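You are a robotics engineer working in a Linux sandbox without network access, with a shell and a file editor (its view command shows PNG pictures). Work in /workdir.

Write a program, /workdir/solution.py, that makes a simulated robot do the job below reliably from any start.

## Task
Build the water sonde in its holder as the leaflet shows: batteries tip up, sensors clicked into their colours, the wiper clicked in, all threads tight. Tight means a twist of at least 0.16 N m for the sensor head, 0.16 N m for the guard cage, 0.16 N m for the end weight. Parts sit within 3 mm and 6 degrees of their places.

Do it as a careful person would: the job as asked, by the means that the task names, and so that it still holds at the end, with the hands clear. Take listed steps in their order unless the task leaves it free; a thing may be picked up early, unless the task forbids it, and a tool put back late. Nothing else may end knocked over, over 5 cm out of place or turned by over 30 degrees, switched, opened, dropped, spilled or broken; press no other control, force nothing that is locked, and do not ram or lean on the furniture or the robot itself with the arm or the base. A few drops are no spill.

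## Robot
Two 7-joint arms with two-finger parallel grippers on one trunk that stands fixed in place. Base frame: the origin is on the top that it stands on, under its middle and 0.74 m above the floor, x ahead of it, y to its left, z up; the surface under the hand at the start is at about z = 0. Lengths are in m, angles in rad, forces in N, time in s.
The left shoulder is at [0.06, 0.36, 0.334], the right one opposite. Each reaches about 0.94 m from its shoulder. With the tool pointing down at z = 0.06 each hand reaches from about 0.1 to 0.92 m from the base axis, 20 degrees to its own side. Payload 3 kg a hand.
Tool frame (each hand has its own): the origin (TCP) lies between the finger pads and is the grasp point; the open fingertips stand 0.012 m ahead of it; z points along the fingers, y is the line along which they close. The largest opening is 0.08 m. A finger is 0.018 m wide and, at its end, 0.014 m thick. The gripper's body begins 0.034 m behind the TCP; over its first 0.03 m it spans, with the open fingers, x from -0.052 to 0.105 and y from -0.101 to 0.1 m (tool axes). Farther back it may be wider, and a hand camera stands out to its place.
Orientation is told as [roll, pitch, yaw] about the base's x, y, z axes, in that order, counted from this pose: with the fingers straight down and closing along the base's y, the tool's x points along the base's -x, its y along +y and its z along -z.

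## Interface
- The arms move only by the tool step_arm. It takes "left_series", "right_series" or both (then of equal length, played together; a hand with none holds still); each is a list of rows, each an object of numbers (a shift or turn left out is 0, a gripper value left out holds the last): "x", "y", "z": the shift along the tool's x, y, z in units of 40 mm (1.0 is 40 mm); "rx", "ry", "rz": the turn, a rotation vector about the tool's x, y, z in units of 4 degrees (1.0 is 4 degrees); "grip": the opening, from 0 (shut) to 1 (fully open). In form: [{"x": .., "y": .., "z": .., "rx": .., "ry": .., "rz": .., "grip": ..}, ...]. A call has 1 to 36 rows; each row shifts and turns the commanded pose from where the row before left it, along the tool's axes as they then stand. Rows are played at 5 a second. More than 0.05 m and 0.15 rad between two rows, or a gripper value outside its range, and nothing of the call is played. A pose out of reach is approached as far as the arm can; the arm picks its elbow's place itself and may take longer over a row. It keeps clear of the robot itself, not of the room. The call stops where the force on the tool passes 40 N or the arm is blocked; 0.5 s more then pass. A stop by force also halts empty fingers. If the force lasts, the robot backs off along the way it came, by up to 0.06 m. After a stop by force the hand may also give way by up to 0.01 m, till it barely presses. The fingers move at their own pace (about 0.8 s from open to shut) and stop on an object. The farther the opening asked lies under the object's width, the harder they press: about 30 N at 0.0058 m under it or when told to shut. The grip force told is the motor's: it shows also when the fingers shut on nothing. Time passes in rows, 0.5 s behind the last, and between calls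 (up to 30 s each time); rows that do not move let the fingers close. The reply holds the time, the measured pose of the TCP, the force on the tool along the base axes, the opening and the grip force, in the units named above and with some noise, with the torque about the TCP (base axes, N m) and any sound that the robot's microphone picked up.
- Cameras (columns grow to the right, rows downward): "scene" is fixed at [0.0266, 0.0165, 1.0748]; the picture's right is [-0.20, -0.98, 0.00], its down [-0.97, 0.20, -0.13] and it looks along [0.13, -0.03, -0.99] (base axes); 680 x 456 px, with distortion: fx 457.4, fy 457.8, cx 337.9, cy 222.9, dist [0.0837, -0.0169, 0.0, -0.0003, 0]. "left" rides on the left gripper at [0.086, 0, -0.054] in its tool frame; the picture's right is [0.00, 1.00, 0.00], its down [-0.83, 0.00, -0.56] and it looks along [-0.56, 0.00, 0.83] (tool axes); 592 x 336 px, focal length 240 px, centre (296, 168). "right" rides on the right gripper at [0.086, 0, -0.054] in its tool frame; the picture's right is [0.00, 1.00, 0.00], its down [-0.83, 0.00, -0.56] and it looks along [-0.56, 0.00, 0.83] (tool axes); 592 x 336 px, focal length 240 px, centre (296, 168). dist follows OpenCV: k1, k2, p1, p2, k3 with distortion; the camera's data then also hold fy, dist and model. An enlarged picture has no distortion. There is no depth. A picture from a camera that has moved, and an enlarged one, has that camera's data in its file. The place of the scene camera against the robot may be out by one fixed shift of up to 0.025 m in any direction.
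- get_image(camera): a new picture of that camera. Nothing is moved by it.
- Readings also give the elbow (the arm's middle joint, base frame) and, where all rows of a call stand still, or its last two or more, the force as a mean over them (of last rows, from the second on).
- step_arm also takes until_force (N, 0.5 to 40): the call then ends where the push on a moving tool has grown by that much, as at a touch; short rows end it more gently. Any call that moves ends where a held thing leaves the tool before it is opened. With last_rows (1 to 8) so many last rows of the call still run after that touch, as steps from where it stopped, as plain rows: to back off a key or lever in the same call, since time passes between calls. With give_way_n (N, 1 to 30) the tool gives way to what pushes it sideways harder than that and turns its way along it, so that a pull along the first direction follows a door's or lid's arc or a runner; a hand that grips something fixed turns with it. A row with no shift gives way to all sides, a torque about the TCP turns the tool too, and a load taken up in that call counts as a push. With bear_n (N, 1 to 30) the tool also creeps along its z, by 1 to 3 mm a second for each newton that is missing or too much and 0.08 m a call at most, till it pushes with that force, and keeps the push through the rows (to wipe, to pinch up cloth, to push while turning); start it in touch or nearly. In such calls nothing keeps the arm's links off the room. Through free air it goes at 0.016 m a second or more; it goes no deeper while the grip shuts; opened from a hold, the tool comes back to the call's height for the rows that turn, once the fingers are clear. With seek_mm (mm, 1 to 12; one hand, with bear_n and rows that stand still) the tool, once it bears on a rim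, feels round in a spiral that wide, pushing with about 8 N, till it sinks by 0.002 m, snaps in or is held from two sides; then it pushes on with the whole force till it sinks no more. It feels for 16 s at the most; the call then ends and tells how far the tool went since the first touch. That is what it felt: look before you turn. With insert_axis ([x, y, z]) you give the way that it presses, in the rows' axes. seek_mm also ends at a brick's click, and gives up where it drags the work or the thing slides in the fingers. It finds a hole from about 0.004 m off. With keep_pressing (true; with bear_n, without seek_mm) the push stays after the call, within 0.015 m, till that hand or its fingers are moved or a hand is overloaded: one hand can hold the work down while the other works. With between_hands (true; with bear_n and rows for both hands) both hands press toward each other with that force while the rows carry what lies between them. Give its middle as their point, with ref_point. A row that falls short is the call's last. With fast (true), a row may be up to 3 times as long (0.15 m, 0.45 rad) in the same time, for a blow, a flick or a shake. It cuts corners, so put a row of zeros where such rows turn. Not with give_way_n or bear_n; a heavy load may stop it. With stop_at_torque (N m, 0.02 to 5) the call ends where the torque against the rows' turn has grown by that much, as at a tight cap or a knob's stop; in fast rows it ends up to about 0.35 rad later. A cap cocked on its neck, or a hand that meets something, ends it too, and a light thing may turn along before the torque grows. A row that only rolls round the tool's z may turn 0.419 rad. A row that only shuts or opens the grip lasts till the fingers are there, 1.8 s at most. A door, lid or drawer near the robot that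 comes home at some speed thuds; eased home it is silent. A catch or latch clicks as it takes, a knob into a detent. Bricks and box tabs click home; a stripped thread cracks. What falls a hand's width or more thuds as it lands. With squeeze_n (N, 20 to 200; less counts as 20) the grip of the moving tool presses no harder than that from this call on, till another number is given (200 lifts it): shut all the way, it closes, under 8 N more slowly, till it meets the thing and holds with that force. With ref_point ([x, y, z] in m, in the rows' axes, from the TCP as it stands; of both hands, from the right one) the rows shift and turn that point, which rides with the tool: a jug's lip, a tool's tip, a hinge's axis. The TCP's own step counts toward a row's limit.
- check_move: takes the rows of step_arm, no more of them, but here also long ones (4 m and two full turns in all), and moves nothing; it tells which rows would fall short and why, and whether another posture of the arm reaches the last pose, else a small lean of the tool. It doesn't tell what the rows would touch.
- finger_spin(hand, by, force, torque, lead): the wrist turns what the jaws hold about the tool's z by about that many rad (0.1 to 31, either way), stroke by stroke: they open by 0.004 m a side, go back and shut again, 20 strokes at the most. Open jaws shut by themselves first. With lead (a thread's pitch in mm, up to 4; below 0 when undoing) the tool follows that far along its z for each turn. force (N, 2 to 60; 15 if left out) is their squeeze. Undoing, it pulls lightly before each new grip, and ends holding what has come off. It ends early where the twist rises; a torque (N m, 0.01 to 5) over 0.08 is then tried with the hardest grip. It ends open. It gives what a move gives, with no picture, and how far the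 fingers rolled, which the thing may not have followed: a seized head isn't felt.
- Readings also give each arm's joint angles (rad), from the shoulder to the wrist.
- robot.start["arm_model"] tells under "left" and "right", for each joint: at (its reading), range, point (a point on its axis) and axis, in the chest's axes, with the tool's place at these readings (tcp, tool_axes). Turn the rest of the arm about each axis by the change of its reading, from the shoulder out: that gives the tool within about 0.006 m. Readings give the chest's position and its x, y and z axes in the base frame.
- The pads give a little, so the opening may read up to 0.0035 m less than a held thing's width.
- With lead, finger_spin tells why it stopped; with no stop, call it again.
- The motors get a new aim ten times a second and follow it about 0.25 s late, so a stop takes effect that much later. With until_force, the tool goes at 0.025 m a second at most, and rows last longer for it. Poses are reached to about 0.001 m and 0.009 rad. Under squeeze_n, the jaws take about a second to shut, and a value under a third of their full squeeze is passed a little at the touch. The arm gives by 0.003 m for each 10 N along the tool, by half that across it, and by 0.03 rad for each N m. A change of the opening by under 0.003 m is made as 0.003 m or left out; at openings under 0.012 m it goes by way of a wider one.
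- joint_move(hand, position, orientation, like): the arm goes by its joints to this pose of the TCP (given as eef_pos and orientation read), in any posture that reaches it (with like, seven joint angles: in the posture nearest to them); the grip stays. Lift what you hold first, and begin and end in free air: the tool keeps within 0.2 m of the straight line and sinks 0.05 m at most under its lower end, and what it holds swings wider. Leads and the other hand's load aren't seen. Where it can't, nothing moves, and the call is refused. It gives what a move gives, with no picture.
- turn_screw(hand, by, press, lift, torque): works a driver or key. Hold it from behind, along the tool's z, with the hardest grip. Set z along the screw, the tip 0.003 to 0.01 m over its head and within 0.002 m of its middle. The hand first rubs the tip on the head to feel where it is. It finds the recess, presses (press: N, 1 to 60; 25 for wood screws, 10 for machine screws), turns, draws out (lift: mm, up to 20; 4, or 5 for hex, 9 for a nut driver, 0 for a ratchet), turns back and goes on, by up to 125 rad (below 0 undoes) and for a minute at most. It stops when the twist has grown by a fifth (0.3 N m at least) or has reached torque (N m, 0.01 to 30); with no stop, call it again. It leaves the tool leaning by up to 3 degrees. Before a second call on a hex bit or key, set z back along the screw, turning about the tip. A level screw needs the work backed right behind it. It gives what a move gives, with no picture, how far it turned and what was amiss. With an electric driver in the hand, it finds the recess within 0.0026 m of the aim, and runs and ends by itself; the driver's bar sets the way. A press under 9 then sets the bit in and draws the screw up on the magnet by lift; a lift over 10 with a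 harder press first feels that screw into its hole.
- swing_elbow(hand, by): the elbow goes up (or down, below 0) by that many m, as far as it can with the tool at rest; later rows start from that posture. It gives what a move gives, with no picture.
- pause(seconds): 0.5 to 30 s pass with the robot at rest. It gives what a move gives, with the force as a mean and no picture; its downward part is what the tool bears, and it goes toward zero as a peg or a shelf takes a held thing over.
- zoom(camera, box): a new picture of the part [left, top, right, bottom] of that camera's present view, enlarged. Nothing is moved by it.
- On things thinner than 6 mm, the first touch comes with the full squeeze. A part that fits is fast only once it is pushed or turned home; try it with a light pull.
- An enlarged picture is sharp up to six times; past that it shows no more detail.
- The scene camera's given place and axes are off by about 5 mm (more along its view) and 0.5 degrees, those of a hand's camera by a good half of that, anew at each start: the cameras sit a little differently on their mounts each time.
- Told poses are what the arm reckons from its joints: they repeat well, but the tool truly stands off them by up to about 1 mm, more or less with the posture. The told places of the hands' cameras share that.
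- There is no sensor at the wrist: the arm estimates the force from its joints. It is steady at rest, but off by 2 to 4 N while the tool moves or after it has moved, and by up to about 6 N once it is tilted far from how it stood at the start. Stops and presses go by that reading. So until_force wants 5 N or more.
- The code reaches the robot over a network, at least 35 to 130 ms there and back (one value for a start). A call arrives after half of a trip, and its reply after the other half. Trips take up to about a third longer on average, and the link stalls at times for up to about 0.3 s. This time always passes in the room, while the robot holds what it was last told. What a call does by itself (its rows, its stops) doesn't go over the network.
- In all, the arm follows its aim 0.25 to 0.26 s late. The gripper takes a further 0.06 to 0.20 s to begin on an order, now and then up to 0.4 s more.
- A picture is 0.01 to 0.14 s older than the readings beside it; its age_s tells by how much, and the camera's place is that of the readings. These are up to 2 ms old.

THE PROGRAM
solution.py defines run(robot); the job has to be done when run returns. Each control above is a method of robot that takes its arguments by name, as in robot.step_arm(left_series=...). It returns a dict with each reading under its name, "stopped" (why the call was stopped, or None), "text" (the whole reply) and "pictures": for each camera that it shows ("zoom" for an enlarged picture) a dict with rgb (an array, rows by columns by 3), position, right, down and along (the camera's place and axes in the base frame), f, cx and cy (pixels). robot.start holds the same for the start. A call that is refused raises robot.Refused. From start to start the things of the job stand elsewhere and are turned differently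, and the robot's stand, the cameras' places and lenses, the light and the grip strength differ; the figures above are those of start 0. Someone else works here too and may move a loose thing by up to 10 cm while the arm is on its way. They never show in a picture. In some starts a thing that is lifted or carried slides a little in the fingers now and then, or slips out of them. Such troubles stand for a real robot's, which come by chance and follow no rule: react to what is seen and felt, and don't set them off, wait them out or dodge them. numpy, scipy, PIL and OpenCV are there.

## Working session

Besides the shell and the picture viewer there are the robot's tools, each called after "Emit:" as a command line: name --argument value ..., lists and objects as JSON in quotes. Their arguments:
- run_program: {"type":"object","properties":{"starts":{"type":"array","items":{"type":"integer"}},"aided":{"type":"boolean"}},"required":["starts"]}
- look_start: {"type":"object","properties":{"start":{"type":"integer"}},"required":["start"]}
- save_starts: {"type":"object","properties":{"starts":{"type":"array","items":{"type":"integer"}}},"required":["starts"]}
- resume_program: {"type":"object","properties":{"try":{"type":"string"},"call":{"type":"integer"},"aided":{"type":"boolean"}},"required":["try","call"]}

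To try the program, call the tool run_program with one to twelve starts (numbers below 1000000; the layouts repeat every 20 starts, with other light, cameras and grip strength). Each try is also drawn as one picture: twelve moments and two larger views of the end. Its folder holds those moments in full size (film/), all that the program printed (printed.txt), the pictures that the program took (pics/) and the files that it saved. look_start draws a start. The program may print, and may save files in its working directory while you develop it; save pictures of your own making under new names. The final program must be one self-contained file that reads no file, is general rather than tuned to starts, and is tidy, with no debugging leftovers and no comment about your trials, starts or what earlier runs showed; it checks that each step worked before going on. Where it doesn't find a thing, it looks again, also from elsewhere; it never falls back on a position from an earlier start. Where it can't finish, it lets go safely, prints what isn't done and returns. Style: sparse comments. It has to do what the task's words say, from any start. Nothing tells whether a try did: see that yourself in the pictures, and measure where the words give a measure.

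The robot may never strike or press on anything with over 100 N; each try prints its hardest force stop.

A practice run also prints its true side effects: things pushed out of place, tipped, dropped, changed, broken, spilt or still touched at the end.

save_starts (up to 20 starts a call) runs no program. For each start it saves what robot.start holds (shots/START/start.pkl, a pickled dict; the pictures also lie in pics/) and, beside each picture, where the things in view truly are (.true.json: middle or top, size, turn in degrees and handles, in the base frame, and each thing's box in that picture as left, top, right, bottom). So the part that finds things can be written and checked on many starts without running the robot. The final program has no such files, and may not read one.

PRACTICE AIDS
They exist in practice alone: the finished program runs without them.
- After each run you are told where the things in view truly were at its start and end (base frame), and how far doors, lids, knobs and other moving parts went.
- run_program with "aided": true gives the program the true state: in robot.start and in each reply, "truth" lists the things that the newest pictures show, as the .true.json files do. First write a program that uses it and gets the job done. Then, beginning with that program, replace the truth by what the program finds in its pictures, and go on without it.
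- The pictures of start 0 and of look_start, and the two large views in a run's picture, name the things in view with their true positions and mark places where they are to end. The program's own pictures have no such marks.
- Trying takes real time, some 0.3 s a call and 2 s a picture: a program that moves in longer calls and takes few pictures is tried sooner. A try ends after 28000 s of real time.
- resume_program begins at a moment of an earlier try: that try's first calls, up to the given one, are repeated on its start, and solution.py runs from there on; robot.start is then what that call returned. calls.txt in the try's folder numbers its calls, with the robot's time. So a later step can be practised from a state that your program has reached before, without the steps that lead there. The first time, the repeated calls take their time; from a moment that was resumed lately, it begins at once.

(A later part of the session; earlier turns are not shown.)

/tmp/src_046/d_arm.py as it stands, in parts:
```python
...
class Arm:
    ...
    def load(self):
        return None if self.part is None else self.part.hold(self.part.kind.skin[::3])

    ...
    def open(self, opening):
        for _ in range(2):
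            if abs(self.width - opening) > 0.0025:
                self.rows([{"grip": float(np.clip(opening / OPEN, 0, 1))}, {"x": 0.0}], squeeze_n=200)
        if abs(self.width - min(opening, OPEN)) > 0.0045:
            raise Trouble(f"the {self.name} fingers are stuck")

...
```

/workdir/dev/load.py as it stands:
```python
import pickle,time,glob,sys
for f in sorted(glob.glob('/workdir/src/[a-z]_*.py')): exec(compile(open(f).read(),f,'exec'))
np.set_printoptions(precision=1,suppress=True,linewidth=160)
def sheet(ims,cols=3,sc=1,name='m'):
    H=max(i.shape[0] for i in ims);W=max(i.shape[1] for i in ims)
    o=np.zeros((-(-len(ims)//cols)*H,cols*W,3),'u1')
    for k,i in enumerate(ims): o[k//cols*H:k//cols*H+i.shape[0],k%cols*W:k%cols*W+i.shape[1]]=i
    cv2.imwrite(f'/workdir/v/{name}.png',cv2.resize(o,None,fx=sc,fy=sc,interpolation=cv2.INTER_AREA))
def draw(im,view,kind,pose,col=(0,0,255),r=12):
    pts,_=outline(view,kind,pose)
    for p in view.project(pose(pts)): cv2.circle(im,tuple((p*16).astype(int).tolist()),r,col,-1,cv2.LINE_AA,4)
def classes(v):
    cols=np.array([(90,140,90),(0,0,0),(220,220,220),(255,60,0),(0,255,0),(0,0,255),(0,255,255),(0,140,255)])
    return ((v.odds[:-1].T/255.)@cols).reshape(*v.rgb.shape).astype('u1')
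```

```bash
cd /workdir && cat > /tmp/v2.py <<'E'
exec(open('dev/load.py').read())
import json
ims=[]
for n in (497,500,530):
    im=cv2.imread(f'runs/046_start516/pics/{n:03d}_zoom.png')
    m=json.load(open(f'runs/046_start516/pics/{n:03d}_zoom.json'))
    print(im.shape,m)
    cx=int(m['cx'])
    c=im[:, cx-70:cx+70]
    c=cv2.resize(c,None,fx=3,fy=3,interpolation=cv2.INTER_CUBIC)
    x=int((m['cx']-(cx-70))*3)
    for y in range(0,c.shape[0],20): cv2.line(c,(x,y),(x,y+4),(255,0,255),1)
    ims.append(c)
sheet(ims,3)
E
python3 /tmp/v2.py && echo ok; cat src/d_arm.py
```

```text
(336, 592, 3) {'position': [0.36, -0.0331, 0.3611], 'right': [-0.9673, 0.2534, -0.0018], 'down': [0.208, 0.7983, 0.5652], 'along': [0.1446, 0.5464, -0.825], 'f': 347.0, 'cx': 293.8, 'cy': 162.2, 'age_s': 0.04}
(336, 592, 3) {'position': [0.3603, -0.0337, 0.2829], 'right': [-0.9696, 0.2447, -0.0012], 'down': [0.2012, 0.7998, 0.5655], 'along': [0.1394, 0.548, -0.8248], 'f': 376.4, 'cx': 292.1, 'cy': 146.0, 'age_s': 0.038}
(336, 592, 3) {'position': [0.3614, -0.0335, 0.2824], 'right': [-0.9697, 0.2441, -0.0006], 'down': [0.2018, 0.8028, 0.5611], 'along': [0.1374, 0.544, -0.8277], 'f': 373.0, 'cx': 291.3, 'cy': 143.1, 'age_s': 0.039}
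ok


# ---------------------------------------------------------------- the arms' geometry

class Chain:
    """Kinematics of one arm, for many postures at once."""

    def __init__(self, model, chest):
        self.at = np.array(model["at"])
        self.low, self.high = np.array(model["range"]).T
        self.points, self.axes = np.array(model["point"]) + chest, unit(np.array(model["axis"]))
        self.tcp = np.array(model["tcp"]) + chest
        self.tool = Rotation.from_matrix(np.array(model["tool_axes"]).T).as_matrix()
        self.crosses = np.array([np.cross(np.eye(3), axis) for axis in self.axes])
        self.shoulder = self.points[0]

    def forward(self, q):
        """The tool's place and axes, and each joint's point and axis."""
        change = np.atleast_2d(q) - self.at
        r, shift = np.eye(3)[None], np.zeros((len(change), 3))
        points, axes = np.empty((2, len(change), 7, 3))
        for j, cross in enumerate(self.crosses):
            points[:, j], axes[:, j] = r @ self.points[j] + shift, r @ self.axes[j]
            t = change[:, j, None, None]
            r = r @ (np.eye(3) + np.sin(t) * cross + (1 - np.cos(t)) * (cross @ cross))
            shift = points[:, j] - r @ self.points[j]
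        return r @ self.tcp + shift, r @ self.tool, points, axes

    def pose(self, q):
        p, r, _, _ = self.forward(q)
        return Pose(p[0], r[0])

    def solve(self, poses, q, rounds=8, wrap=False):
        """Postures near q for these poses, and which of them are sound."""
        goal_p, goal_r = np.array([pose.p for pose in poses]), np.array([pose.r for pose in poses])
        q = np.array(np.broadcast_to(q, (len(poses), 7)))
        low, high = self.low + 0.02, self.high - 0.02
        for _ in range(rounds):
            p, r, points, axes = self.forward(q)
            error = np.hstack([goal_p - p, 0.4 * rotvec(goal_r @ r.transpose(0, 2, 1))])
            rates = np.concatenate([np.cross(axes, p[:, None] - points), 0.4 * axes], 2)
            step = (rates @ np.linalg.solve(rates.transpose(0, 2, 1) @ rates + 1e-4 * np.eye(6), error[..., None]))[..., 0]
            q += step / np.maximum(abs(step).max(1, keepdims=True) / 0.5, 1)
            q[:, :6] = np.clip(q[:, :6], low[:6], high[:6])
        if wrap:
            middle = (low[6] + high[6]) / 2
            q[:, 6] = (q[:, 6] - middle + np.pi) % (2 * np.pi) - np.pi + middle
        return q, (np.linalg.norm(error, axis=1) < 1e-3) & (self.room(q) > 0.06)

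    def room(self, q):
        return np.minimum(q - self.low, self.high - q).min(-1)

    def postures(self, poses, swivels=(0.0, 0.7, -0.7, 1.4, -1.4)):
        """Sound postures for the poses with the elbow in several places, and the index of each one's pose."""
        index = np.repeat(np.arange(len(poses)), len(swivels))
        swivel = np.tile(swivels, len(poses))
        wrist = np.array([pose(-0.2 * Z) for pose in poses])[index] - self.shoulder
        q = np.tile([0.0, 0.3, 0.0, 2.2, 0.0, 0.7, 0.0], (len(index), 1))
        q[:, 0], q[:, 2] = np.arctan2(wrist[:, 1], wrist[:, 0]) * self.axes[0, 2] - 0.8 * swivel, swivel
        _, r, _, axes = self.forward(q)
        goal = np.array([pose.r[:, 1] for pose in poses])[index]
        q[:, 6] = np.arctan2((np.cross(r[:, :, 1], goal) * axes[:, 6]).sum(1), (r[:, :, 1] * goal).sum(1))
        q, sound = self.solve([poses[k] for k in index], q, 14, wrap=True)
        return q[sound], index[sound]

    def strain(self, q):
        """A cost for awkward postures."""
        return 0.25 * abs(q[..., 2]) + 0.15 * abs(q[..., 4]) + 4 * np.maximum(0.3 - self.room(q), 0)

    def balls(self, q):
        """The tool's place and axes, and the centres of the balls that enclose the links."""
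        p, r, points, axes = self.forward(q)
        upper, elbow, wrist, last, along = points[:, 2], points[:, 3], points[:, 4], points[:, 6], r[:, :, 2]
        fore = axes[:, 4] * np.sign(((wrist - elbow) * axes[:, 4]).sum(1, keepdims=True))
        centres = [points[:, 0] + (upper - points[:, 0]) * t for t in (0.4, 0.6, 0.8)]
        centres += [elbow + axes[:, 3] * t for t in (-0.06, 0, 0.06)]
        centres += [wrist - fore * t for t in (0.31, 0.25, 0.19)]
        centres += [wrist - fore * t + axes[:, 5] * s for t in (0.13, 0.07) for s in (-0.06, 0, 0.06)]
        centres += [wrist + axes[:, 5] * s for s in (-0.065, 0, 0.065)]
        centres += [last - along * t for t in (0.15, 0.11, 0.07, 0.035)]
        return p, r, np.stack(centres, 1)


BALL_RADII = np.array([72] * 3 + [68] * 3 + [66] * 3 + [48] * 6 + [58] * 3 + [52, 52, 50, 50]) * MM
FOREARM, OPEN = 9, 0.08
MARGIN, LEAST_MARGIN = 0.006, 0.001      # round the body of a hand
HAND_BODY = [Box((-32, -102, -150), (32, 102, -34), "any"), Box((-53, -22, -80), (0, 22, -34), "any"),
             Box((0, -25, -110), (106, 25, -34), "any")]
POST = [Drum(0, 45, 51, "any"), Drum(45, 90, 42, "any"), Box((-90, -29, 88), (77, 29, 110), "any"),
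        Drum(110, 780, 15, "any"), Box((-20, -50, 690), (50, 50, 780), "any")]
ARM_BASE = [Drum(0, 150, 78, "any"), Box((-160, -100, 0), (0, 100, 140), "any"), Drum(150, 250, 70, "any")]


def hand_solids(opening):
    half = opening / 2 / MM
    fingers = [Box((-9, s * half, -8), (9, s * (half + 14), 12), "any") for s in (-1, 1)]
    fingers += [Box((-10, s * (half + 3), -26), (10, s * (half + 25), -8), "any") for s in (-1, 1)]
    return fingers + [Box((-12, -half - 30, -34), (12, half + 30, -26), "any")] + HAND_BODY


def skin_of(solids, step):
    return np.vstack([solid.skin(step) for solid in solids])


def ball_skins(centres, radii):
    k = np.arange(60) + 0.5
    z = 1 - k / 30
    sphere = np.stack([np.sqrt(1 - z * z) * np.cos(2.4 * k), np.sqrt(1 - z * z) * np.sin(2.4 * k), z], 1)
    return centres[:, None] + np.reshape(radii, (-1, 1, 1)) * sphere


def hand_slack(p, r, opening, points, margin):
    """For each tool pose, the least room between the hand and the points, beyond what each piece must keep."""
    solids = hand_solids(opening)
    centres, halves = (np.float32([getattr(s, name) for s in solids]) for name in ("centre", "half"))
    keep = np.array([0.001] * 4 + [0.003] + [margin] * len(HAND_BODY))
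    slack = np.full(len(p), 0.06)
    for at in range(0, len(p), 12):
        here = slice(at, at + 12)
        near = points[((points > p[here].min(0) - 0.19) & (points < p[here].max(0) + 0.19)).all(1)]
        if len(near):
            local = np.float32(r[here].transpose(0, 2, 1) @ (near[None] - p[here, None]).transpose(0, 2, 1))
            for centre, half, kept in zip(centres, halves, keep):
                out = np.maximum(abs(local - centre[:, None]) - half[:, None], 0)
                slack[here] = np.minimum(slack[here], np.sqrt((out * out).sum(1).min(1)) - kept)
    return slack


def foot_slack(p, r, opening, shoulder):
    """For each tool pose, the room beyond what the robot itself keeps between a hand and the foot of either arm."""
    finger = opening / 2 / MM + 8
    spots = np.array([(0, finger, 0), (0, -finger, 0), (0, 80, -53), (0, -80, -53), (0, 0, -68), (91, 0, -63)]) * MM
    x, y, z = np.moveaxis(p[:, None] + spots @ r.transpose(0, 2, 1), 2, 0)
    apart = np.linalg.norm([x - shoulder[0], abs(y) - abs(shoulder[1]), z - np.clip(z, 0.061, 0.118)], axis=0)
    return (apart - np.array([121.5, 121.5, 131, 131, 163, 124.5]) * MM).min(1)


class Obstacles:
    """What one arm has to keep clear of, as points."""

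    def __init__(self, chain, points, margin):
        base = np.vstack([skin_of(ARM_BASE, 0.02), Drum(260, 400, 100, "any").skin(0.02)]) + chain.shoulder * [1, 1, 0]
        self.chain, self.points, self.margin = chain, np.vstack([points, base]), margin
        self.others, self.all = cKDTree(points), cKDTree(self.points)

    def slack(self, q, opening, load=None, floor=0.0):
        """For each posture, the room to spare; below 0 it is too close. The load is in the tool's frame."""
        p, r, balls = self.chain.balls(q)
        gaps = np.hstack([self.others.query(balls[:, :FOREARM], distance_upper_bound=0.15)[0],
                          self.all.query(balls[:, FOREARM:], distance_upper_bound=0.15)[0]])
        slack = (np.minimum(gaps, balls[:, :, 2]) - BALL_RADII).min(1) - 0.008
        slack = np.minimum(slack, foot_slack(p, r, opening, self.chain.shoulder))
        low = skin_of(hand_solids(opening), 1.0)
        if load is not None:
            carried = p[:, None] + load @ r.transpose(0, 2, 1)
            slack = np.minimum(slack, self.all.query(carried, distance_upper_bound=0.07)[0].min(1) - 0.005)
            low = np.vstack([low, load])
        heights = (p[:, 2, None] + r[:, 2] @ low.T).min(1) - floor
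        slack = np.minimum(slack, np.where(heights < 0, heights, np.inf))
        live = slack > -0.005
        slack[live] = np.minimum(slack[live], hand_slack(p[live], r[live], opening, self.points, self.margin))
        return slack

    def follow(self, q, ways, opening, load=None):
        """Takes each posture through its way, a list of poses. Returns the last postures and the least slacks."""
        slack, q = np.full(len(q), np.inf), np.array(q)
        for poses in zip(*ways):
            live = np.flatnonzero(slack > 0)
            if len(live):
                q[live], sound = self.chain.solve([poses[k] for k in live], q[live], 5)
                slack[live] = np.minimum(slack[live], np.where(sound, self.slack(q[live], opening, load), -1))
        return q, slack

    def stops(self, start, goal, tight):
        """Postures worth passing through between these two."""
        nodes, shifts = [], [Z * rise for rise in (0.05, 0.12, 0.22)]
        shifts += [0.07 * side + Z * rise for side in circle(6) for rise in (0.03, 0.16)] * tight
        for q in (start, goal, (start + goal) / 2):
            shifted, sound = self.chain.solve([self.chain.pose(q).moved(shift) for shift in shifts], q, 10)
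            nodes += list(shifted[sound])
        for first, roll in itertools.product(np.linspace(start[0], goal[0], 4), (start[6], goal[6])):
            nodes += [np.array([first, lean, 0, bend, 0, np.pi - lean - bend, roll]) for lean, bend in ((-0.55, 2.45), (-0.1, 2.0))]
        return np.array(nodes)

    def route(self, start, goal, opening, load, blocked=()):
        """Postures from start to goal between which the joints can move evenly, or None. Wide berths come first."""
        chain, both = self.chain, np.array([start, goal])
        ends, end_slacks = chain.forward(both)[0], self.slack(both, opening, load)
        solid = np.vstack([skin_of(hand_solids(opening), 1.0)] + ([] if load is None else [load]))
        floor = min([0.09] + [chain.pose(q)(solid)[:, 2].min() - 0.012 for q in both])

        def free(q, growth, berth):
            apart = np.linalg.norm(chain.forward(q)[0][:, None] - ends, axis=2)
            roomy = self.slack(q, opening, load, floor) >= np.minimum((end_slacks + growth * apart).min(1), berth) - 0.003
            return roomy & np.all([abs(q - posture)[:, :4].max(1) > 0.06 for posture in blocked], 0)

        def passable(a, b, *rule):
            t = np.linspace(0, 1, 3 + int((abs(b - a) * [14, 14, 10, 12, 6, 6, 4]).max() * 1.6))[:, None]
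            q = a + (b - a) * t
            p = chain.forward(q)[0]
            if np.linalg.norm(p - p[0] - (p[-1] - p[0]) * t, axis=1).max() > 0.17 or p[:, 2].min() < p[[0, -1], 2].min() - 0.04:
                return False
            return all(free(q[k::3], *rule).all() for k in (1, 2, 0))

        for tight, rule in ((False, (0.15, 0.025)), (True, (0.08, 0.015)), (True, (0.0, 0.004))):
            nodes = self.stops(start, goal, tight)
            nodes = np.vstack([both, nodes[free(nodes, *rule)]])
            costs = abs(nodes[:, None] - nodes).max(2) + 0.7
            checked = set()
            for _ in range(200):
                total, before = dijkstra(costs, indices=0, return_predecessors=True)
                if not np.isfinite(total[1]):
                    break
                way = [1]
                while way[0] != 0:
                    way.insert(0, before[way[0]])
                for leg in zip(way, way[1:]):
                    if leg not in checked and not passable(nodes[leg[0]], nodes[leg[1]], *rule):
                        costs[leg] = np.inf
                        break
                    checked.add(leg)
                else:
                    return list(nodes[way[1:]])
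        return None


# ---------------------------------------------------------------- driving an arm

class Slipped(Trouble):
    """The held part is gone."""


class Refused(Trouble):
    """The robot would not make a move."""


class Blocked(Trouble):
    """An arm cannot get to a posture on its route."""

    def __init__(self, posture):
        super().__init__("the way is blocked")
        self.posture = posture


class Arm:
    def __init__(self, link, name):
        self.link, self.name = link, name
        self.chain = Chain(link.model[name], np.array(link.readings["chest position"]))
        self.aim = self.pose
        self.mount, self.tint = Pose(np.zeros(3)), None
        self.part = self.way = None
        self.dead_ends = []      # postures that led nowhere, and how far round them each joint is to stay

    def reading(self, what):
        return np.array(self.link.readings[f"{self.name}_{what}"], float)

    @property
    def pose(self):
        return Pose(self.reading("eef_pos"), Rotation.from_euler("xyz", self.reading("orientation")).as_matrix() @ DOWN)

    @property
    def q(self):
        return self.reading("joint angles")

    @property
    def width(self):
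        return float(self.reading("width"))

    @property
    def load(self):
        return None if self.part is None else self.part.hold(self.part.kind.skin[::3])

    def skin(self, q=None, opening=None):
        """Points on the arm, the hand and what it holds."""
        p, r, balls = self.chain.balls(self.q if q is None else q)
        axis = self.chain.forward(self.q if q is None else q)[3][0, 1]
        centres = np.vstack([balls[0], self.chain.shoulder + np.outer([-0.06, 0, 0.06], axis)])
        solids = hand_solids(self.width if opening is None else opening)
        hand = [skin_of(solids[:5], 0.005), skin_of(solids[5:], 0.012)] + ([] if self.part is None else [self.load])
        return np.vstack([ball_skins(centres, np.append(BALL_RADII, [0.075] * 3)).reshape(-1, 3),
                          skin_of(ARM_BASE, 0.02) + self.chain.shoulder * [1, 1, 0], Pose(p[0], r[0])(np.vstack(hand))])

    def command(self, control, aim, **arguments):
        """Runs a control that moves this arm and keeps track of the commanded pose."""
        reply = self.link.call(control, **arguments)
        pose = self.pose
        free = norm(self.reading("force")) < 7
        astray = free and (norm(pose.p - aim.p) > 0.003 or norm(rotvec(pose.r.T @ aim.r)) > 0.03)
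        self.aim = pose if reply["stopped"] or astray else aim
        for arm in self.link.arms:
            if arm.part is not None and ("left the tool" in (reply["stopped"] or "") or arm.width < 0.004):
                part = arm.disown()
                part.lose(upset=True)
                raise Slipped(f"the {part.name} left the {arm.name} hand")
        return reply

    def disown(self):
        part, self.part = self.part, None
        part.pose, part.hold = self.pose @ part.hold, None
        return part

    def rows(self, rows, aim=None, **options):
        return self.command("step_arm", aim or self.aim, **{self.name + "_series": rows}, **options)

    def move(self, goal, step=0.02, rest=0, **options):
        """Goes straight to a pose. Returns the last reply."""
        whole = rotvec(self.aim.r.T @ goal.r)
        count = max(1, int(np.ceil(max(norm(goal.p - self.aim.p) / step, norm(whole) / 0.12))))
        shift, spin = (goal.p - self.aim.p) / count, turn(whole / count)
        for done in range(0, count, 33):
            aim, rows = self.aim, []
            for _ in range(min(33, count - done)):
                row = np.append(shift @ aim.r / 0.04, np.degrees(whole / count) / 4)
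                rows.append(dict(zip(("x", "y", "z", "rx", "ry", "rz"), row.tolist())))
                aim = Pose(aim.p + shift, aim.r @ spin)
            reply = self.rows(rows + [{"x": 0.0}] * rest, aim, **options)
            if reply["stopped"]:
                break
        return reply

    def go(self, goal, step=0.02, **options):
        """Goes straight to a pose through free air."""
        for _ in range(2):
            reply = self.move(goal, step, **options)
            if norm(self.pose.p - goal.p) < 0.004:
                return
            if norm(self.reading("force")) > 8:
                break
        raise Trouble(f"the {self.name} hand did not get there: {reply['stopped'] or 'out of reach'}")

    def settle(self, goal):
        """Trims the place to a fraction of a millimetre."""
        for _ in range(3):
            error = goal.p - self.pose.p
            if norm(error - goal.axis * (error @ goal.axis)) < 0.0004 and norm(error) < 0.001:
                break
            self.move(self.aim.moved(0.8 * error))

    def roll(self, by, **options):
        count = max(1, int(np.ceil(abs(by) / 0.3)))
        return self.rows([{"rz": float(np.degrees(by / count) / 4)}] * count, self.aim @ upright(0 * Z, by), **options)

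    def spin(self, by, **options):
        reply = self.command("finger_spin", self.aim, hand=self.name, by=by, **options)
        self.aim = self.pose
        return reply

    def close(self, squeeze=200):
        self.rows([{"grip": 0.0}] + [{"x": 0.0}] * 2, squeeze_n=squeeze)

    def open(self, opening):
        for _ in range(2):
            if abs(self.width - opening) > 0.0025:
                self.rows([{"grip": float(np.clip(opening / OPEN, 0, 1))}, {"x": 0.0}], squeeze_n=200)
        if abs(self.width - min(opening, OPEN)) > 0.0045:
            raise Trouble(f"the {self.name} fingers are stuck")

    def swing_to(self, q, halvings=4):
        """Moves the joints evenly to a posture. Close to the other arm, where that is refused, it goes in short straight pieces."""
        goal = self.chain.pose(q)
        try:
            self.command("joint_move", goal, hand=self.name, position=goal.p.tolist(), like=q.tolist(),
                         orientation=Rotation.from_matrix(goal.r @ DOWN).as_euler("xyz").tolist())
        except Refused:
            if halvings and (norm(goal.p - self.pose.p) > 0.07 or norm(rotvec(goal.r.T @ self.pose.r)) > 0.4):
                self.swing_to((self.q + q) / 2, halvings - 1)
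                self.swing_to(q, halvings - 1)
            else:
                self.move(goal)
        if norm(self.pose.p - goal.p) > 0.01:
            raise Blocked(q)

    def look(self, points):
        """A picture from the hand's camera, enlarged round these points."""
        whole = self.link.hand_view(self.name, self.pose)
        pixels = np.clip(whole.project(points), 0, whole.size)
        low, high = pixels.min(0) - 8, pixels.max(0) + 8
        half = whole.size / 2 * np.clip(((high - low) / whole.size).max(), 0.2, 1)
        middle = np.clip((low + high) / 2, half, whole.size - half)
        return self.zoom(np.append(middle - half, middle + half))

    def zoom(self, box):
        reply = self.link.call("zoom", camera=self.name, box=np.round(box).astype(int).tolist())
        return self.view_of(reply["pictures"]["zoom"])

    def view_of(self, picture):
        view = View.of(picture)
        view.eye = view.eye @ self.mount
        if self.tint is not None:
            view.tint = self.tint
        fingers = hand_solids(self.width)[:5]
        view.screens.append((fingers, self.pose))
        for solid in fingers[:4]:
            view.hide(self.pose(solid.skin(1.0)), 0.002)
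        return view


class Link:
    """The robot's controls and its latest readings."""

    def __init__(self, robot):
        self.robot, self.readings = robot, robot.start
        self.model = robot.start["arm_model"]
        self.cameras = {name: View.of(robot.start["pictures"][name]) for name in HANDS}
        self.arms = [Arm(self, name) for name in HANDS]
        self.mounts = {arm.name: arm.pose.inverse() @ self.cameras[arm.name].eye for arm in self.arms}

    def call(self, control, **arguments):
        try:
            reply = getattr(self.robot, control)(**arguments)
        except self.robot.Refused as refusal:
            raise Refused(str(refusal)) from None
        if "left_eef_pos" in reply:
            self.readings = reply
        return reply

    def hand_view(self, name, pose):
        """The geometry of a hand camera's view with the tool at that pose."""
        first = self.cameras[name]
        return View(first.rgb, pose @ self.mounts[name], first.f, first.centre)
```

View /workdir/v/m.png

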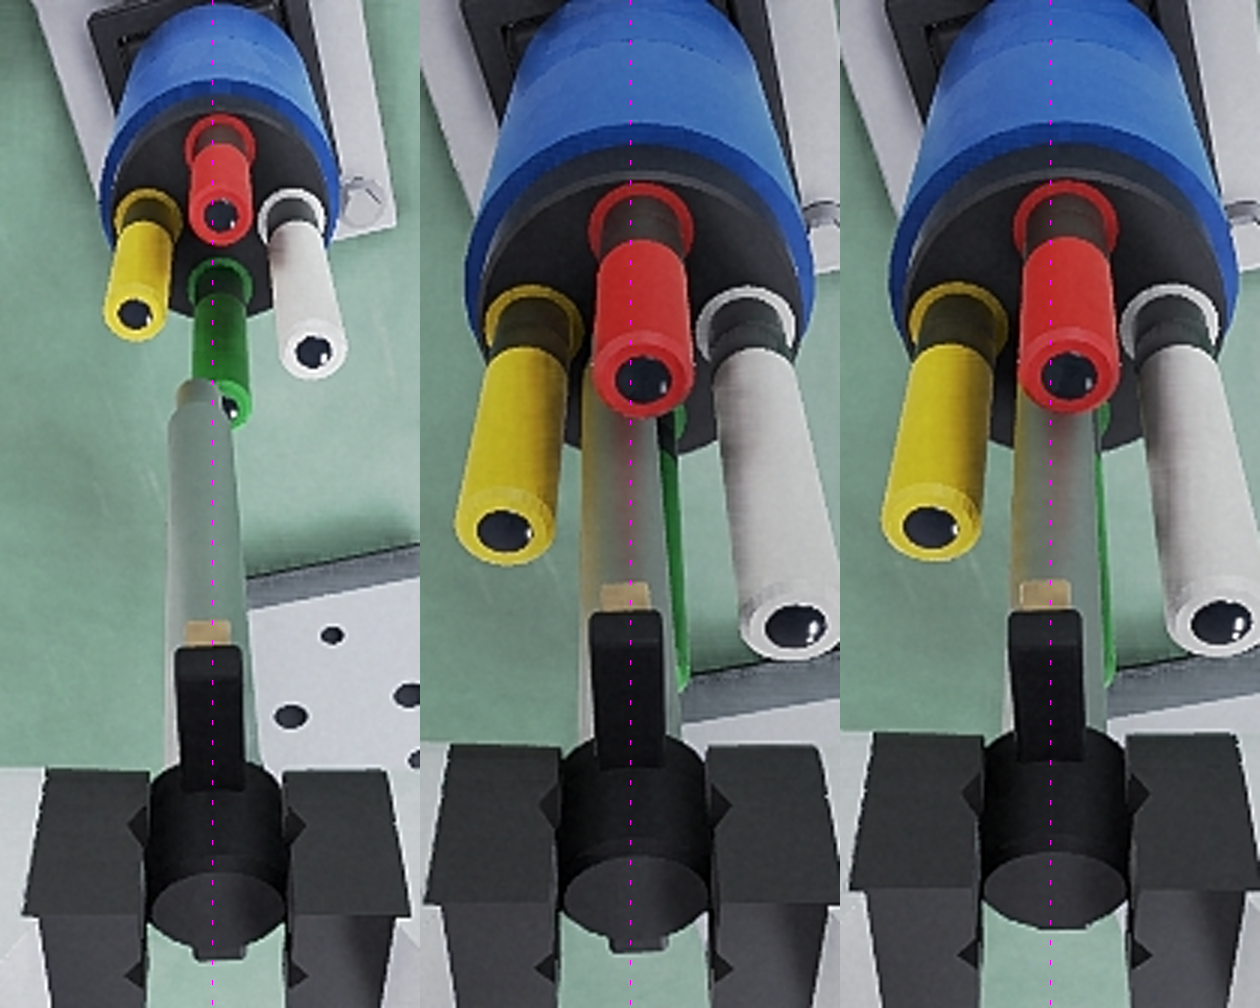

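```bash
cd /workdir && cat dev/fits.py dev/hooks.py 2>/dev/null | head -120; ls dev; ls runs | awk -F_ '{print $1}' | uniq -c | tr '\n' ' '; ls runs/*/fits.pkl | wc -l
```

```text
exec(open('/workdir/dev/load.py').read())
KN = {'battery housing':HOUSING,'green battery':BATTERY,'drying capsule':CAPSULE,'sensor head':HEAD,'acidity sensor':SENSORS[0],'conductivity sensor':SENSORS[1],'oxygen sensor':SENSORS[2],'turbidity sensor':SENSORS[3],'wiper':WIPER,'guard cage':CAGE,'end weight':WEIGHT,'holder':HOLDER}
def records(run):
    f=open(f'/workdir/runs/{run}/fits.pkl','rb'); out=[]
    while 1:
        try: r=pickle.load(f); r['run']=run; out.append(r)
        except EOFError: return out
def views_of(r):
    pics=sorted(glob.glob(f"/workdir/runs/{r['run']}/pics/*_zoom.png"),key=lambda s:int(s.split('/')[-1].split('_')[0]))
    n=len(r['views']); out=[]
    for k,(p,R,f,c,scr) in enumerate(r['views']):
        rgb=cv2.imread(pics[r['pic']-n+k])[...,::-1].copy()
        v=View(rgb,Pose(p,R),f,c)
        for so,pp,rr in scr:
            sol=[]
            for t,ce,ha in so:
                s=object.__new__(Drum if t=='Drum' else Box); s.centre,s.half=ce,ha; sol.append(s)
            v.screens.append((sol,Pose(pp,rr)))
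        out.append(v)
    return out


# ================= dev hooks =================
import pickle, time, functools, traceback
np.set_printoptions(precision=1, suppress=True, linewidth=200)
_LOG = open('log.txt', 'w'); _FITS = open('fits.pkl', 'wb'); _S = dict(n=0, depth=0, truth=None, pic=0, job=None)
_KN = {'battery housing':HOUSING,'green battery':BATTERY,'drying capsule':CAPSULE,'sensor head':HEAD,'acidity sensor':SENSORS[0],'conductivity sensor':SENSORS[1],'oxygen sensor':SENSORS[2],'turbidity sensor':SENSORS[3],'wiper':WIPER,'guard cage':CAGE,'end weight':WEIGHT}
def _log(*a):
    j = _S['job']; print(f"[{_S['n']} {j.link.readings['clock'] if j else 0:.0f}s]", *a, file=_LOG, flush=True)
_call = Link.call
def _spy(self, control, **a):
    try: r = _call(self, control, **a)
    except Refused as e: _log('REFUSED', control, str(e)[:200], np.array(a.get('position', 0)) * 1e3, np.array(a.get('like', 0))); raise
    _S['n'] += 1
    if control == 'zoom': _S['truth'] = r.get('truth'); _S['pic'] += 1
    elif control != 'pause':
        h = a.get('hand') or ('left' if 'left_series' in a else 'right')
        rows = a.get(h + '_series', [])
        if r['stopped'] or r.get('heard') or any('rz' in x and len(x) == 1 and x['rz'] > 0 for x in rows) or control == 'finger_spin':
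            _log('   ', h[0], control, len(rows), {k: v for k, v in a.items() if k in ('until_force','seek_mm','stop_at_torque')} or '', 'p', np.array(r[h+'_eef_pos'])*1e3, 'F', np.array(r[h+'_force']), 'Mz', r[h+'_moment'][2], 'q7', r[h+'_joint angles'][6], 'w', r[h+'_width'], 'g', r[h+'_grip_force'], (r['stopped'] or '').replace('the force on the tool changed by as much as','TOUCH').replace('stopped in ','')[:60], r.get('heard') or '', r.get('fingers rolled', ''))
    return r
Link.call = _spy
def _terr(kind, pose):
    T = [x for x in _S['truth'] or [] if _KN.get(x['name']) is kind]
    if not T: return ''
    m = pose(kind.middle); x = min(T, key=lambda x: norm(m - x['centre']))
    return f"err {(m - x['centre'])*1e3} tilt {np.degrees(angle(pose.axis, Z)):.1f}/{x['tilt']} yaw {np.degrees(pose.yaw):.0f}/{x['yaw']:.0f}"
def _kname(kind): return next((k for k, v in _KN.items() if v is kind), 'holder')
_fit = fit_edges
def fit_edges(views, kind, pose, slack, frame=None, **k):
    r = _fit(views, kind, pose, slack, frame, **k)
    if not _S.get('quiet'):
        _log('  fit', _S['pic'], _kname(kind), f'{r[1]:.2f} moved', (r[0](kind.middle) - pose(kind.middle))*1e3, _terr(kind, r[0])); _dump(views, kind, pose, r[0])
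    else: _S['quiet'].append(round(r[1], 2))
    return r
def _dump(views, kind, before, after, **k):
    names = {id(kk.bodies): n for n, kk in _KN.items()}
    pickle.dump(dict(pic=_S['pic'], kind=_kname(kind), before=(before.p, before.r), after=(after.p, after.r), truth=_S['truth'], **k,
        views=[(v.eye.p, v.eye.r, v.f, v.centre, [([(type(s).__name__, s.centre, s.half) for s in so], p.p, p.r) for so, p in v.screens]) for v in views]), _FITS); _FITS.flush()
_held = fit_held
def fit_held(views, kind, tool, b, *w):
    _S['quiet'] = [0]
    try: h = _held(views, kind, tool, b, *w)
    finally: sh = _S.pop('quiet')[1:]
    _log('  held', _S['pic'], _kname(kind), sh[0], max(sh), sh.index(max(sh)), 'hold', h.p*1e3, 'd', (h.p - b.p)*1e3, 'deg', np.degrees(rotvec(h.r @ b.r.T)), _terr(kind, tool @ h))
    _dump(views, kind, tool @ b, tool @ h, tool=(tool.p, tool.r))
    return h
def _wrap(cls, name, show=None):
    f = getattr(cls, name)
    @functools.wraps(f)
    def g(self, *a, **k):
        t = time.process_time(); arg = ' '.join(getattr(x, 'name', '') for x in a).strip()
        if show is None: _log(name, arg)
        try: r = f(self, *a, **k)
        except Trouble as e:
            if not getattr(e, 'seen', 0): _log('!! TROUBLE in', name, ':', e); e.seen = 1
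            raise
        if show: _log(' ', name, arg, show(r), f'cpu {time.process_time()-t:.1f}')
        return r
    setattr(cls, name, g)
def _way(w): return f"{w.arm.name} end {w.end.p*1e3} yaw {np.degrees(np.arctan2(-w.end.r[1,0],-w.end.r[0,0])):.0f} cost {w.cost:.2f} q {w.q}"
for _n in 'build search survey calibrate hand_over screw unscrew finish put_down find_on_thread'.split(): _wrap(Job, _n)
_wrap(Job, 'touch_top', lambda r: f'high {r*1e3:.1f}')
for _n in 'fetch insert'.split(): _wrap(Job, _n, False)
_wrap(Job, 'plan_pick', lambda r: _way(r[0]) + str(r[1]))
_wrap(Job, 'plan_strokes', lambda r: _way(r[0]) + f' sweep {r[1]:.1f}')
_wrap(Job, 'plan_handover', lambda r: _way(r[1]) + f' giver {r[0]}')
_wrap(World, 'best', lambda r: f'{r[0]:.2f} ' + ('' if r[1] is None else f'{r[1].p*1e3} up {r[1].axis[2]:.0f}'))
_measure = World.measure
def _m(self, view, part):
    _S['quiet'] = [0]; before = part.pose
    try: pose = _measure(self, view, part)
    finally: sh = _S.pop('quiet')[1:]
    if pose is None: _log('  measure', _S['pic'], part.name, 'NONE', max(sh, default=0))
    else:
        _log('  best', part.name, '1.00', pose.p * 1e3, 'up', round(pose.axis[2]))
        _log('  fit', _S['pic'], _kname(part.kind), f'{max(sh):.2f} moved', (pose(part.kind.middle) - before(part.kind.middle)) * 1e3, _terr(part.kind, pose))
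    _dump([view], part.kind, before, pose or before)
    return pose
World.measure = _m
_init = Job.__init__
def _i(self, robot): _init(self, robot); _S['job'] = self
Job.__init__ = _i
_prep = Job.prepare
def _p(self):
    _prep(self)
    pickle.dump(([(None if t.pose is None else (t.pose.p, t.pose.r), t.kind.length, t.name) for t in self.world.things], self.link.model, [a.q for a in self.arms]), open('world.pkl', 'wb'))
Job.prepare = _p
_KINDS = [HOLDER, HOUSING, CAPSULE, BATTERY, HEAD, *SENSORS, WIPER, CAGE, WEIGHT, *BLOCKS, LEAFLET]
_CLS = {c.__name__: c for c in (Pose, Thing, World, Way, Arm, Link, Chain, View, Job)}
class _P(pickle.Pickler):
    def persistent_id(self, o):
        if isinstance(o, Kind): return ('kind', [k is o for k in _KINDS].index(True))
        if isinstance(o, type) and o in _CLS.values(): return ('cls', o.__name__)
        if o is _S.get('robot'): return ('robot', 0) if o is not None else None
        if o is _S['job'].link.readings: return ('readings', 0)
class _U(pickle.Unpickler):
    def persistent_load(self, i): return {'kind': lambda: _KINDS[i[1]], 'cls': lambda: _CLS[i[1]], 'robot': lambda: _S['robot'], 'readings': lambda: _S['robot'].start}[i[0]]()
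def _save(tag):
    j = _S['job']; rgb = {k: (v.rgb, v.hidden) for k, v in j.link.cameras.items()}
__pycache__
b1.py
b2.py
b3.py
b4.py
b5.py
build.py
c1.py
c2.py
c3.py
c4.py
c5.py
c6.py
ed.py
f1.py
f10.py
f11.py
f12.py
f13.py
f14.py
f15.py
f16.py
f17.py
f2.py
f3.py
f4.py
f5.py
f6.py
f7.py
f8.py
f9.py
fake.py
fits.py
fix16.npy
geo.py
hooks.py
k1.py
kin0.py
lay.py
lg.sh
lib0.py
lib1.py
load.py
m.py
m1.py
m2.py
measure.py
mos.py
p1.py
p10.py
p11.py
p12.py
p13.py
p14.py
p2.py
p3.py
p4.py
p5.py
p6.py
p7.py
p8.py
p9.py
rect.py
replay.py
resume.py
s1.py
s2.py
t1.py
t10.py
t11.py
t2.py
t3.py
t4.py
t5.py
t6.py
t7.py
t8.py
t9.py
w1.py
w2.py
w3.py
w4.py
w5.py
x_check.py
x_check2.py
x_drop.py
x_lost.py
x_one.py
x_skew.py
x_survey.py
x_yaw.py
      1 002       1 003       1 004       1 005       2 006       1 007       1 008       1 009       1 010       1 011       1 012       1 013       1 014       1 015       1 016       6 018       1 019       1 020       6 021       3 022       3 023       3 024       2 025       1 026       1 027       1 028       4 029       1 030       1 031       1 032      10 033      12 034       8 035      12 036      12 037       8 038       1 039       1 040       1 041      12 042       1 043       1 044      12 045      12 046 109
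```

```bash
cd /workdir && cat src/f_bench.py src/a_base.py; cat dev/w3.py
```

```text
# ---------------------------------------------------------------- moving about and looking

PARK = np.array([-2.1, -0.35, 0.0, 2.05, 0.0, 1.44, -0.8])
POST_SKIN = skin_of(POST, 0.01)
# Places of a hand's camera for a view of the table: x, y toward the hand's own side, z, and the hand's yaw.
LOOKOUTS = [(0.3, 0.27, 0.65, 0.0), (0.45, 0.05, 0.55, np.pi), (0.35, 0.52, 0.55, 0.0), (0.45, 0.35, 0.55, np.pi / 2)]
TILES = [(left, top, left + 240, top + 136) for left in (58, 294) for top in (0, 132)]


def viewpoint(point, yaw, height):
    """A pose with the fingers down at that height, from which the hand's camera has the point well in view."""
    pose = from_above([point[0], point[1], height], yaw)
    return pose.moved(pose.r[:, 0] * (0.53 * (height + 0.054 - point[2]) - 0.086))


def fit_mount(world, views):
    """The holder's pose, and the error that these views of it share."""
    fits = [(view, *world.find(view, world.holder, world.holder.middle, 0.03)[0]) for view in views]
    fits = [(view, pose) for view, score, pose in fits if score > FOUND]
    if len(fits) < 3:
        raise Trouble("the holder was not seen from enough sides")
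    rates = np.vstack([np.hstack([np.eye(2), -view.eye.r[:2]]) for view, _ in fits])
    solution = np.linalg.lstsq(rates, np.hstack([pose.p[:2] for _, pose in fits]), rcond=0.05)[0]
    guess, eyes, results = Pose(np.append(solution[:2], 0), fits[0][1].r), [view.eye for view in views], []
    for deeper in (0, 0.006, -0.006):
        shift = Pose(solution[2:] - deeper * Z @ eyes[0].r)
        for view, eye in zip(views, eyes):
            view.eye = eye @ shift
        pose, share, mount = fit_edges(views, HOLDER, guess, [3, 3, 0, 0, 0, 3], reach=4, mount_slack=[4] * 3 + [0.6] * 3)
        results.append((share, pose, shift @ mount))
    share, pose, mount = max(results, key=lambda result: result[0])
    if share < 0.5:
        raise Trouble("the views of the holder disagree")
    return pose, mount


class Bench:
    """The two arms at the table."""

    def __init__(self, robot):
        self.link, self.world = Link(robot), World()
        self.arms = self.link.arms

    def other(self, arm):
        return self.arms[1 - self.arms.index(arm)]

    def obstacles(self, arm, other_q=None, but=(), other_opening=None, margin=MARGIN):
        other = self.other(arm).skin(other_q, other_opening)
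        return Obstacles(arm.chain, np.vstack([POST_SKIN, other, self.world.points(but)]), margin)

    def travel(self, arm, q):
        """Takes the arm to a posture, round whatever is in the way."""
        blocked = []
        while len(blocked) < 3 and (way := self.obstacles(arm).route(arm.q, q, arm.width, arm.load, blocked)):
            try:
                for step in way:
                    arm.swing_to(step)
                self.link.call("pause", seconds=0.5)
                return
            except Blocked as block:
                blocked.append(block.posture)
        arm.dead_ends.append((q, [0.3] * 4 + [np.inf] * 3))
        raise Trouble(f"the {arm.name} arm finds no way")

    @staticmethod
    def parked(arm):
        return norm(arm.pose.p - arm.chain.pose(PARK).p) < 0.03

    def park(self, arm):
        if not self.parked(arm):
            self.travel(arm, PARK)

    def visit(self, arm, poses):
        """Goes to the handiest of these poses in free air. Returns whether one could be reached."""
        q, _ = arm.chain.postures(poses)
        if len(q):
            q = q[self.obstacles(arm).slack(q, arm.width, arm.load) > 0.015]
        if len(q):
            self.travel(arm, q[(arm.chain.strain(q) + 0.2 * abs(q - arm.q).max(1)).argmin()])
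        return len(q) > 0

    def overview(self, arm, lookout):
        """A view of the table from a lookout, or None."""
        x, y, z, yaw = lookout
        eye = np.array([x, y * np.sign(arm.chain.shoulder[1]), z])
        axes = [from_above(eye, yaw + aside).r @ turn(Y * np.radians(20)) for aside in (0.0, 0.15, -0.15)]
        if not self.visit(arm, [Pose(eye - r @ self.link.mounts[arm.name].p, r) for r in axes]):
            return None
        view = table_view([arm.zoom(box) for box in TILES])
        view.tint = arm.tint = view.own_tint() if arm.tint is None else arm.tint
        for solid in POST[:3]:
            view.hide(solid.skin(1.0))
        for each in self.arms:
            view.hide(ARM_BASE[0].skin(1.0) + each.chain.shoulder * [1, 1, 0])
        return view

    def calibrate(self, arm):
        """Finds how the hand's camera sits on its mount, from views of the holder on all sides."""
        holder, views = self.world.holder, []
        for yaw, height in ((-np.pi, 0.24), (-np.pi, 0.14), (-np.pi / 2, 0.14), (0, 0.14), (0, 0.24), (np.pi / 2, 0.24)):
            if self.visit(arm, [viewpoint(holder.middle, yaw + aside, height) for aside in (0, 0.3, -0.3)]):
                views.append(arm.look(holder.skin))
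                views[-1].screens += [(t.kind.bodies, t.pose) for t in self.world.placed([holder])]
        holder.pose, mount = fit_mount(self.world, views)
        arm.mount = arm.mount @ mount

    def survey(self, things, rounds=1):
        """Looks over the table for these things, from at least so many lookouts and from more while one is in doubt."""
        views = []
        for number, lookout in enumerate(LOOKOUTS, 1):
            for arm in self.arms:
                with suppress(Trouble):
                    if self.world.leaflet.pose is not None:
                        self.park(self.other(arm))
                    views += filter(None, [self.overview(arm, lookout)])
            if views and number >= min(rounds, len(LOOKOUTS)):
                things = self.world.spot(views, things)
                if not things or number > 1 and all(thing.pose is not None for thing in things):
                    return

    def search(self, part, rounds):
        """Finds a part that is not where it was: near that place, then anywhere. Every other round it trusts no near find."""
        world = self.world
        for yaw in (0, np.pi / 2) if part.lost_at is not None and rounds % 2 else ():
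            arm = self.arms[int(part.lost_at[1] < 0)]
            self.park(self.other(arm))
            middle = part.lost_at * [1, 1, 0]
            if self.visit(arm, [viewpoint(middle, yaw + aside, 0.33) for aside in (0, 0.5, -0.5, np.pi)]):
                view = arm.look(middle + circle(8) * 0.15)
                view.hide(POST[0].skin(1.0))
                world.hide(view, world.placed())
                score, pose = world.best([view], part, middle, 0.14)
                if score > SURE:
                    part.pose = pose
                    return
        self.survey(world.blocks + [other for other in world.parts if other.seat is None], rounds)
        if part.pose is None:
            raise Trouble(f"the {part.name} is nowhere to be seen")
"""Builds the water sonde in its holder. Lengths are in m unless a table says mm."""
import copy
import itertools
from contextlib import contextmanager, suppress
from dataclasses import dataclass, replace
from functools import cached_property

import cv2
import numpy as np
from scipy.sparse.csgraph import dijkstra
from scipy.spatial import cKDTree
from scipy.spatial.transform import Rotation

MM = 0.001
X, Y, Z = np.eye(3)
DOWN = np.diag([-1.0, 1.0, -1.0])
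HANDS = ("left", "right")


class Trouble(Exception):
    """A step did not work; it may be tried again."""


def unit(v):
    return v / np.maximum(np.linalg.norm(v, axis=-1, keepdims=True), 1e-12)


def norm(v):
    return float(np.linalg.norm(v))


def turn(vector):
    return Rotation.from_rotvec(vector).as_matrix()


def rotvec(matrix):
    return Rotation.from_matrix(matrix).as_rotvec()


def angle(a, b):
    return float(np.arccos(np.clip(unit(a) @ unit(b), -1, 1)))


def swing(a, b):
    """The shortest turn that takes direction a to direction b."""
    axis = np.cross(a, b)
    if norm(axis) < 1e-9:
        axis = np.cross(a, X if abs(a[0]) < 0.9 else Y)
    return turn(unit(axis) * angle(a, b))


def circle(count, start=0.0):
    t = start + np.arange(count) * 2 * np.pi / count
    return np.stack([np.cos(t), np.sin(t), 0 * t], 1)


class Pose:
    """A place p and axes r (columns)."""

    def __init__(self, p, r=None):
        self.p = np.array(p, float)
        self.r = np.eye(3) if r is None else np.array(r, float)

    def __matmul__(self, other):
        return Pose(self.p + self.r @ other.p, self.r @ other.r)

    def __call__(self, points):
        return np.asarray(points) @ self.r.T + self.p

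    def inverse(self):
        return Pose(-self.p @ self.r, self.r.T)

    def local(self, points):
        return (np.asarray(points) - self.p) @ self.r

    def moved(self, shift):
        return Pose(self.p + shift, self.r)

    def turned(self, rotation, about):
        return Pose(about + rotation @ (self.p - about), rotation @ self.r)

    @property
    def axis(self):
        return self.r[:, 2]

    @property
    def yaw(self):
        return float(np.arctan2(self.r[1, 0], self.r[0, 0]))


def upright(p, yaw=0.0):
    return Pose(p, turn(Z * yaw))


def from_above(p, yaw):
    return Pose(p, turn(Z * yaw) @ DOWN)
exec(open('/workdir/dev/replay.py').read())
ims=[]
for run in sys.argv[1:]:
    r=Rec(run)
    recs=[x for x in r.R if x['kind']=='wiper' and 'tool' in x and len(x['views'])==1][:2]
    for rec in recs:
        v=views_of(rec)[0]; ims.append(v.rgb[...,::-1].copy())
    im=v.rgb[...,::-1].copy(); draw(im,v,WIPER,Pose(*rec['after'])); ims.append(im)
sheet(ims,3,0.8)
```

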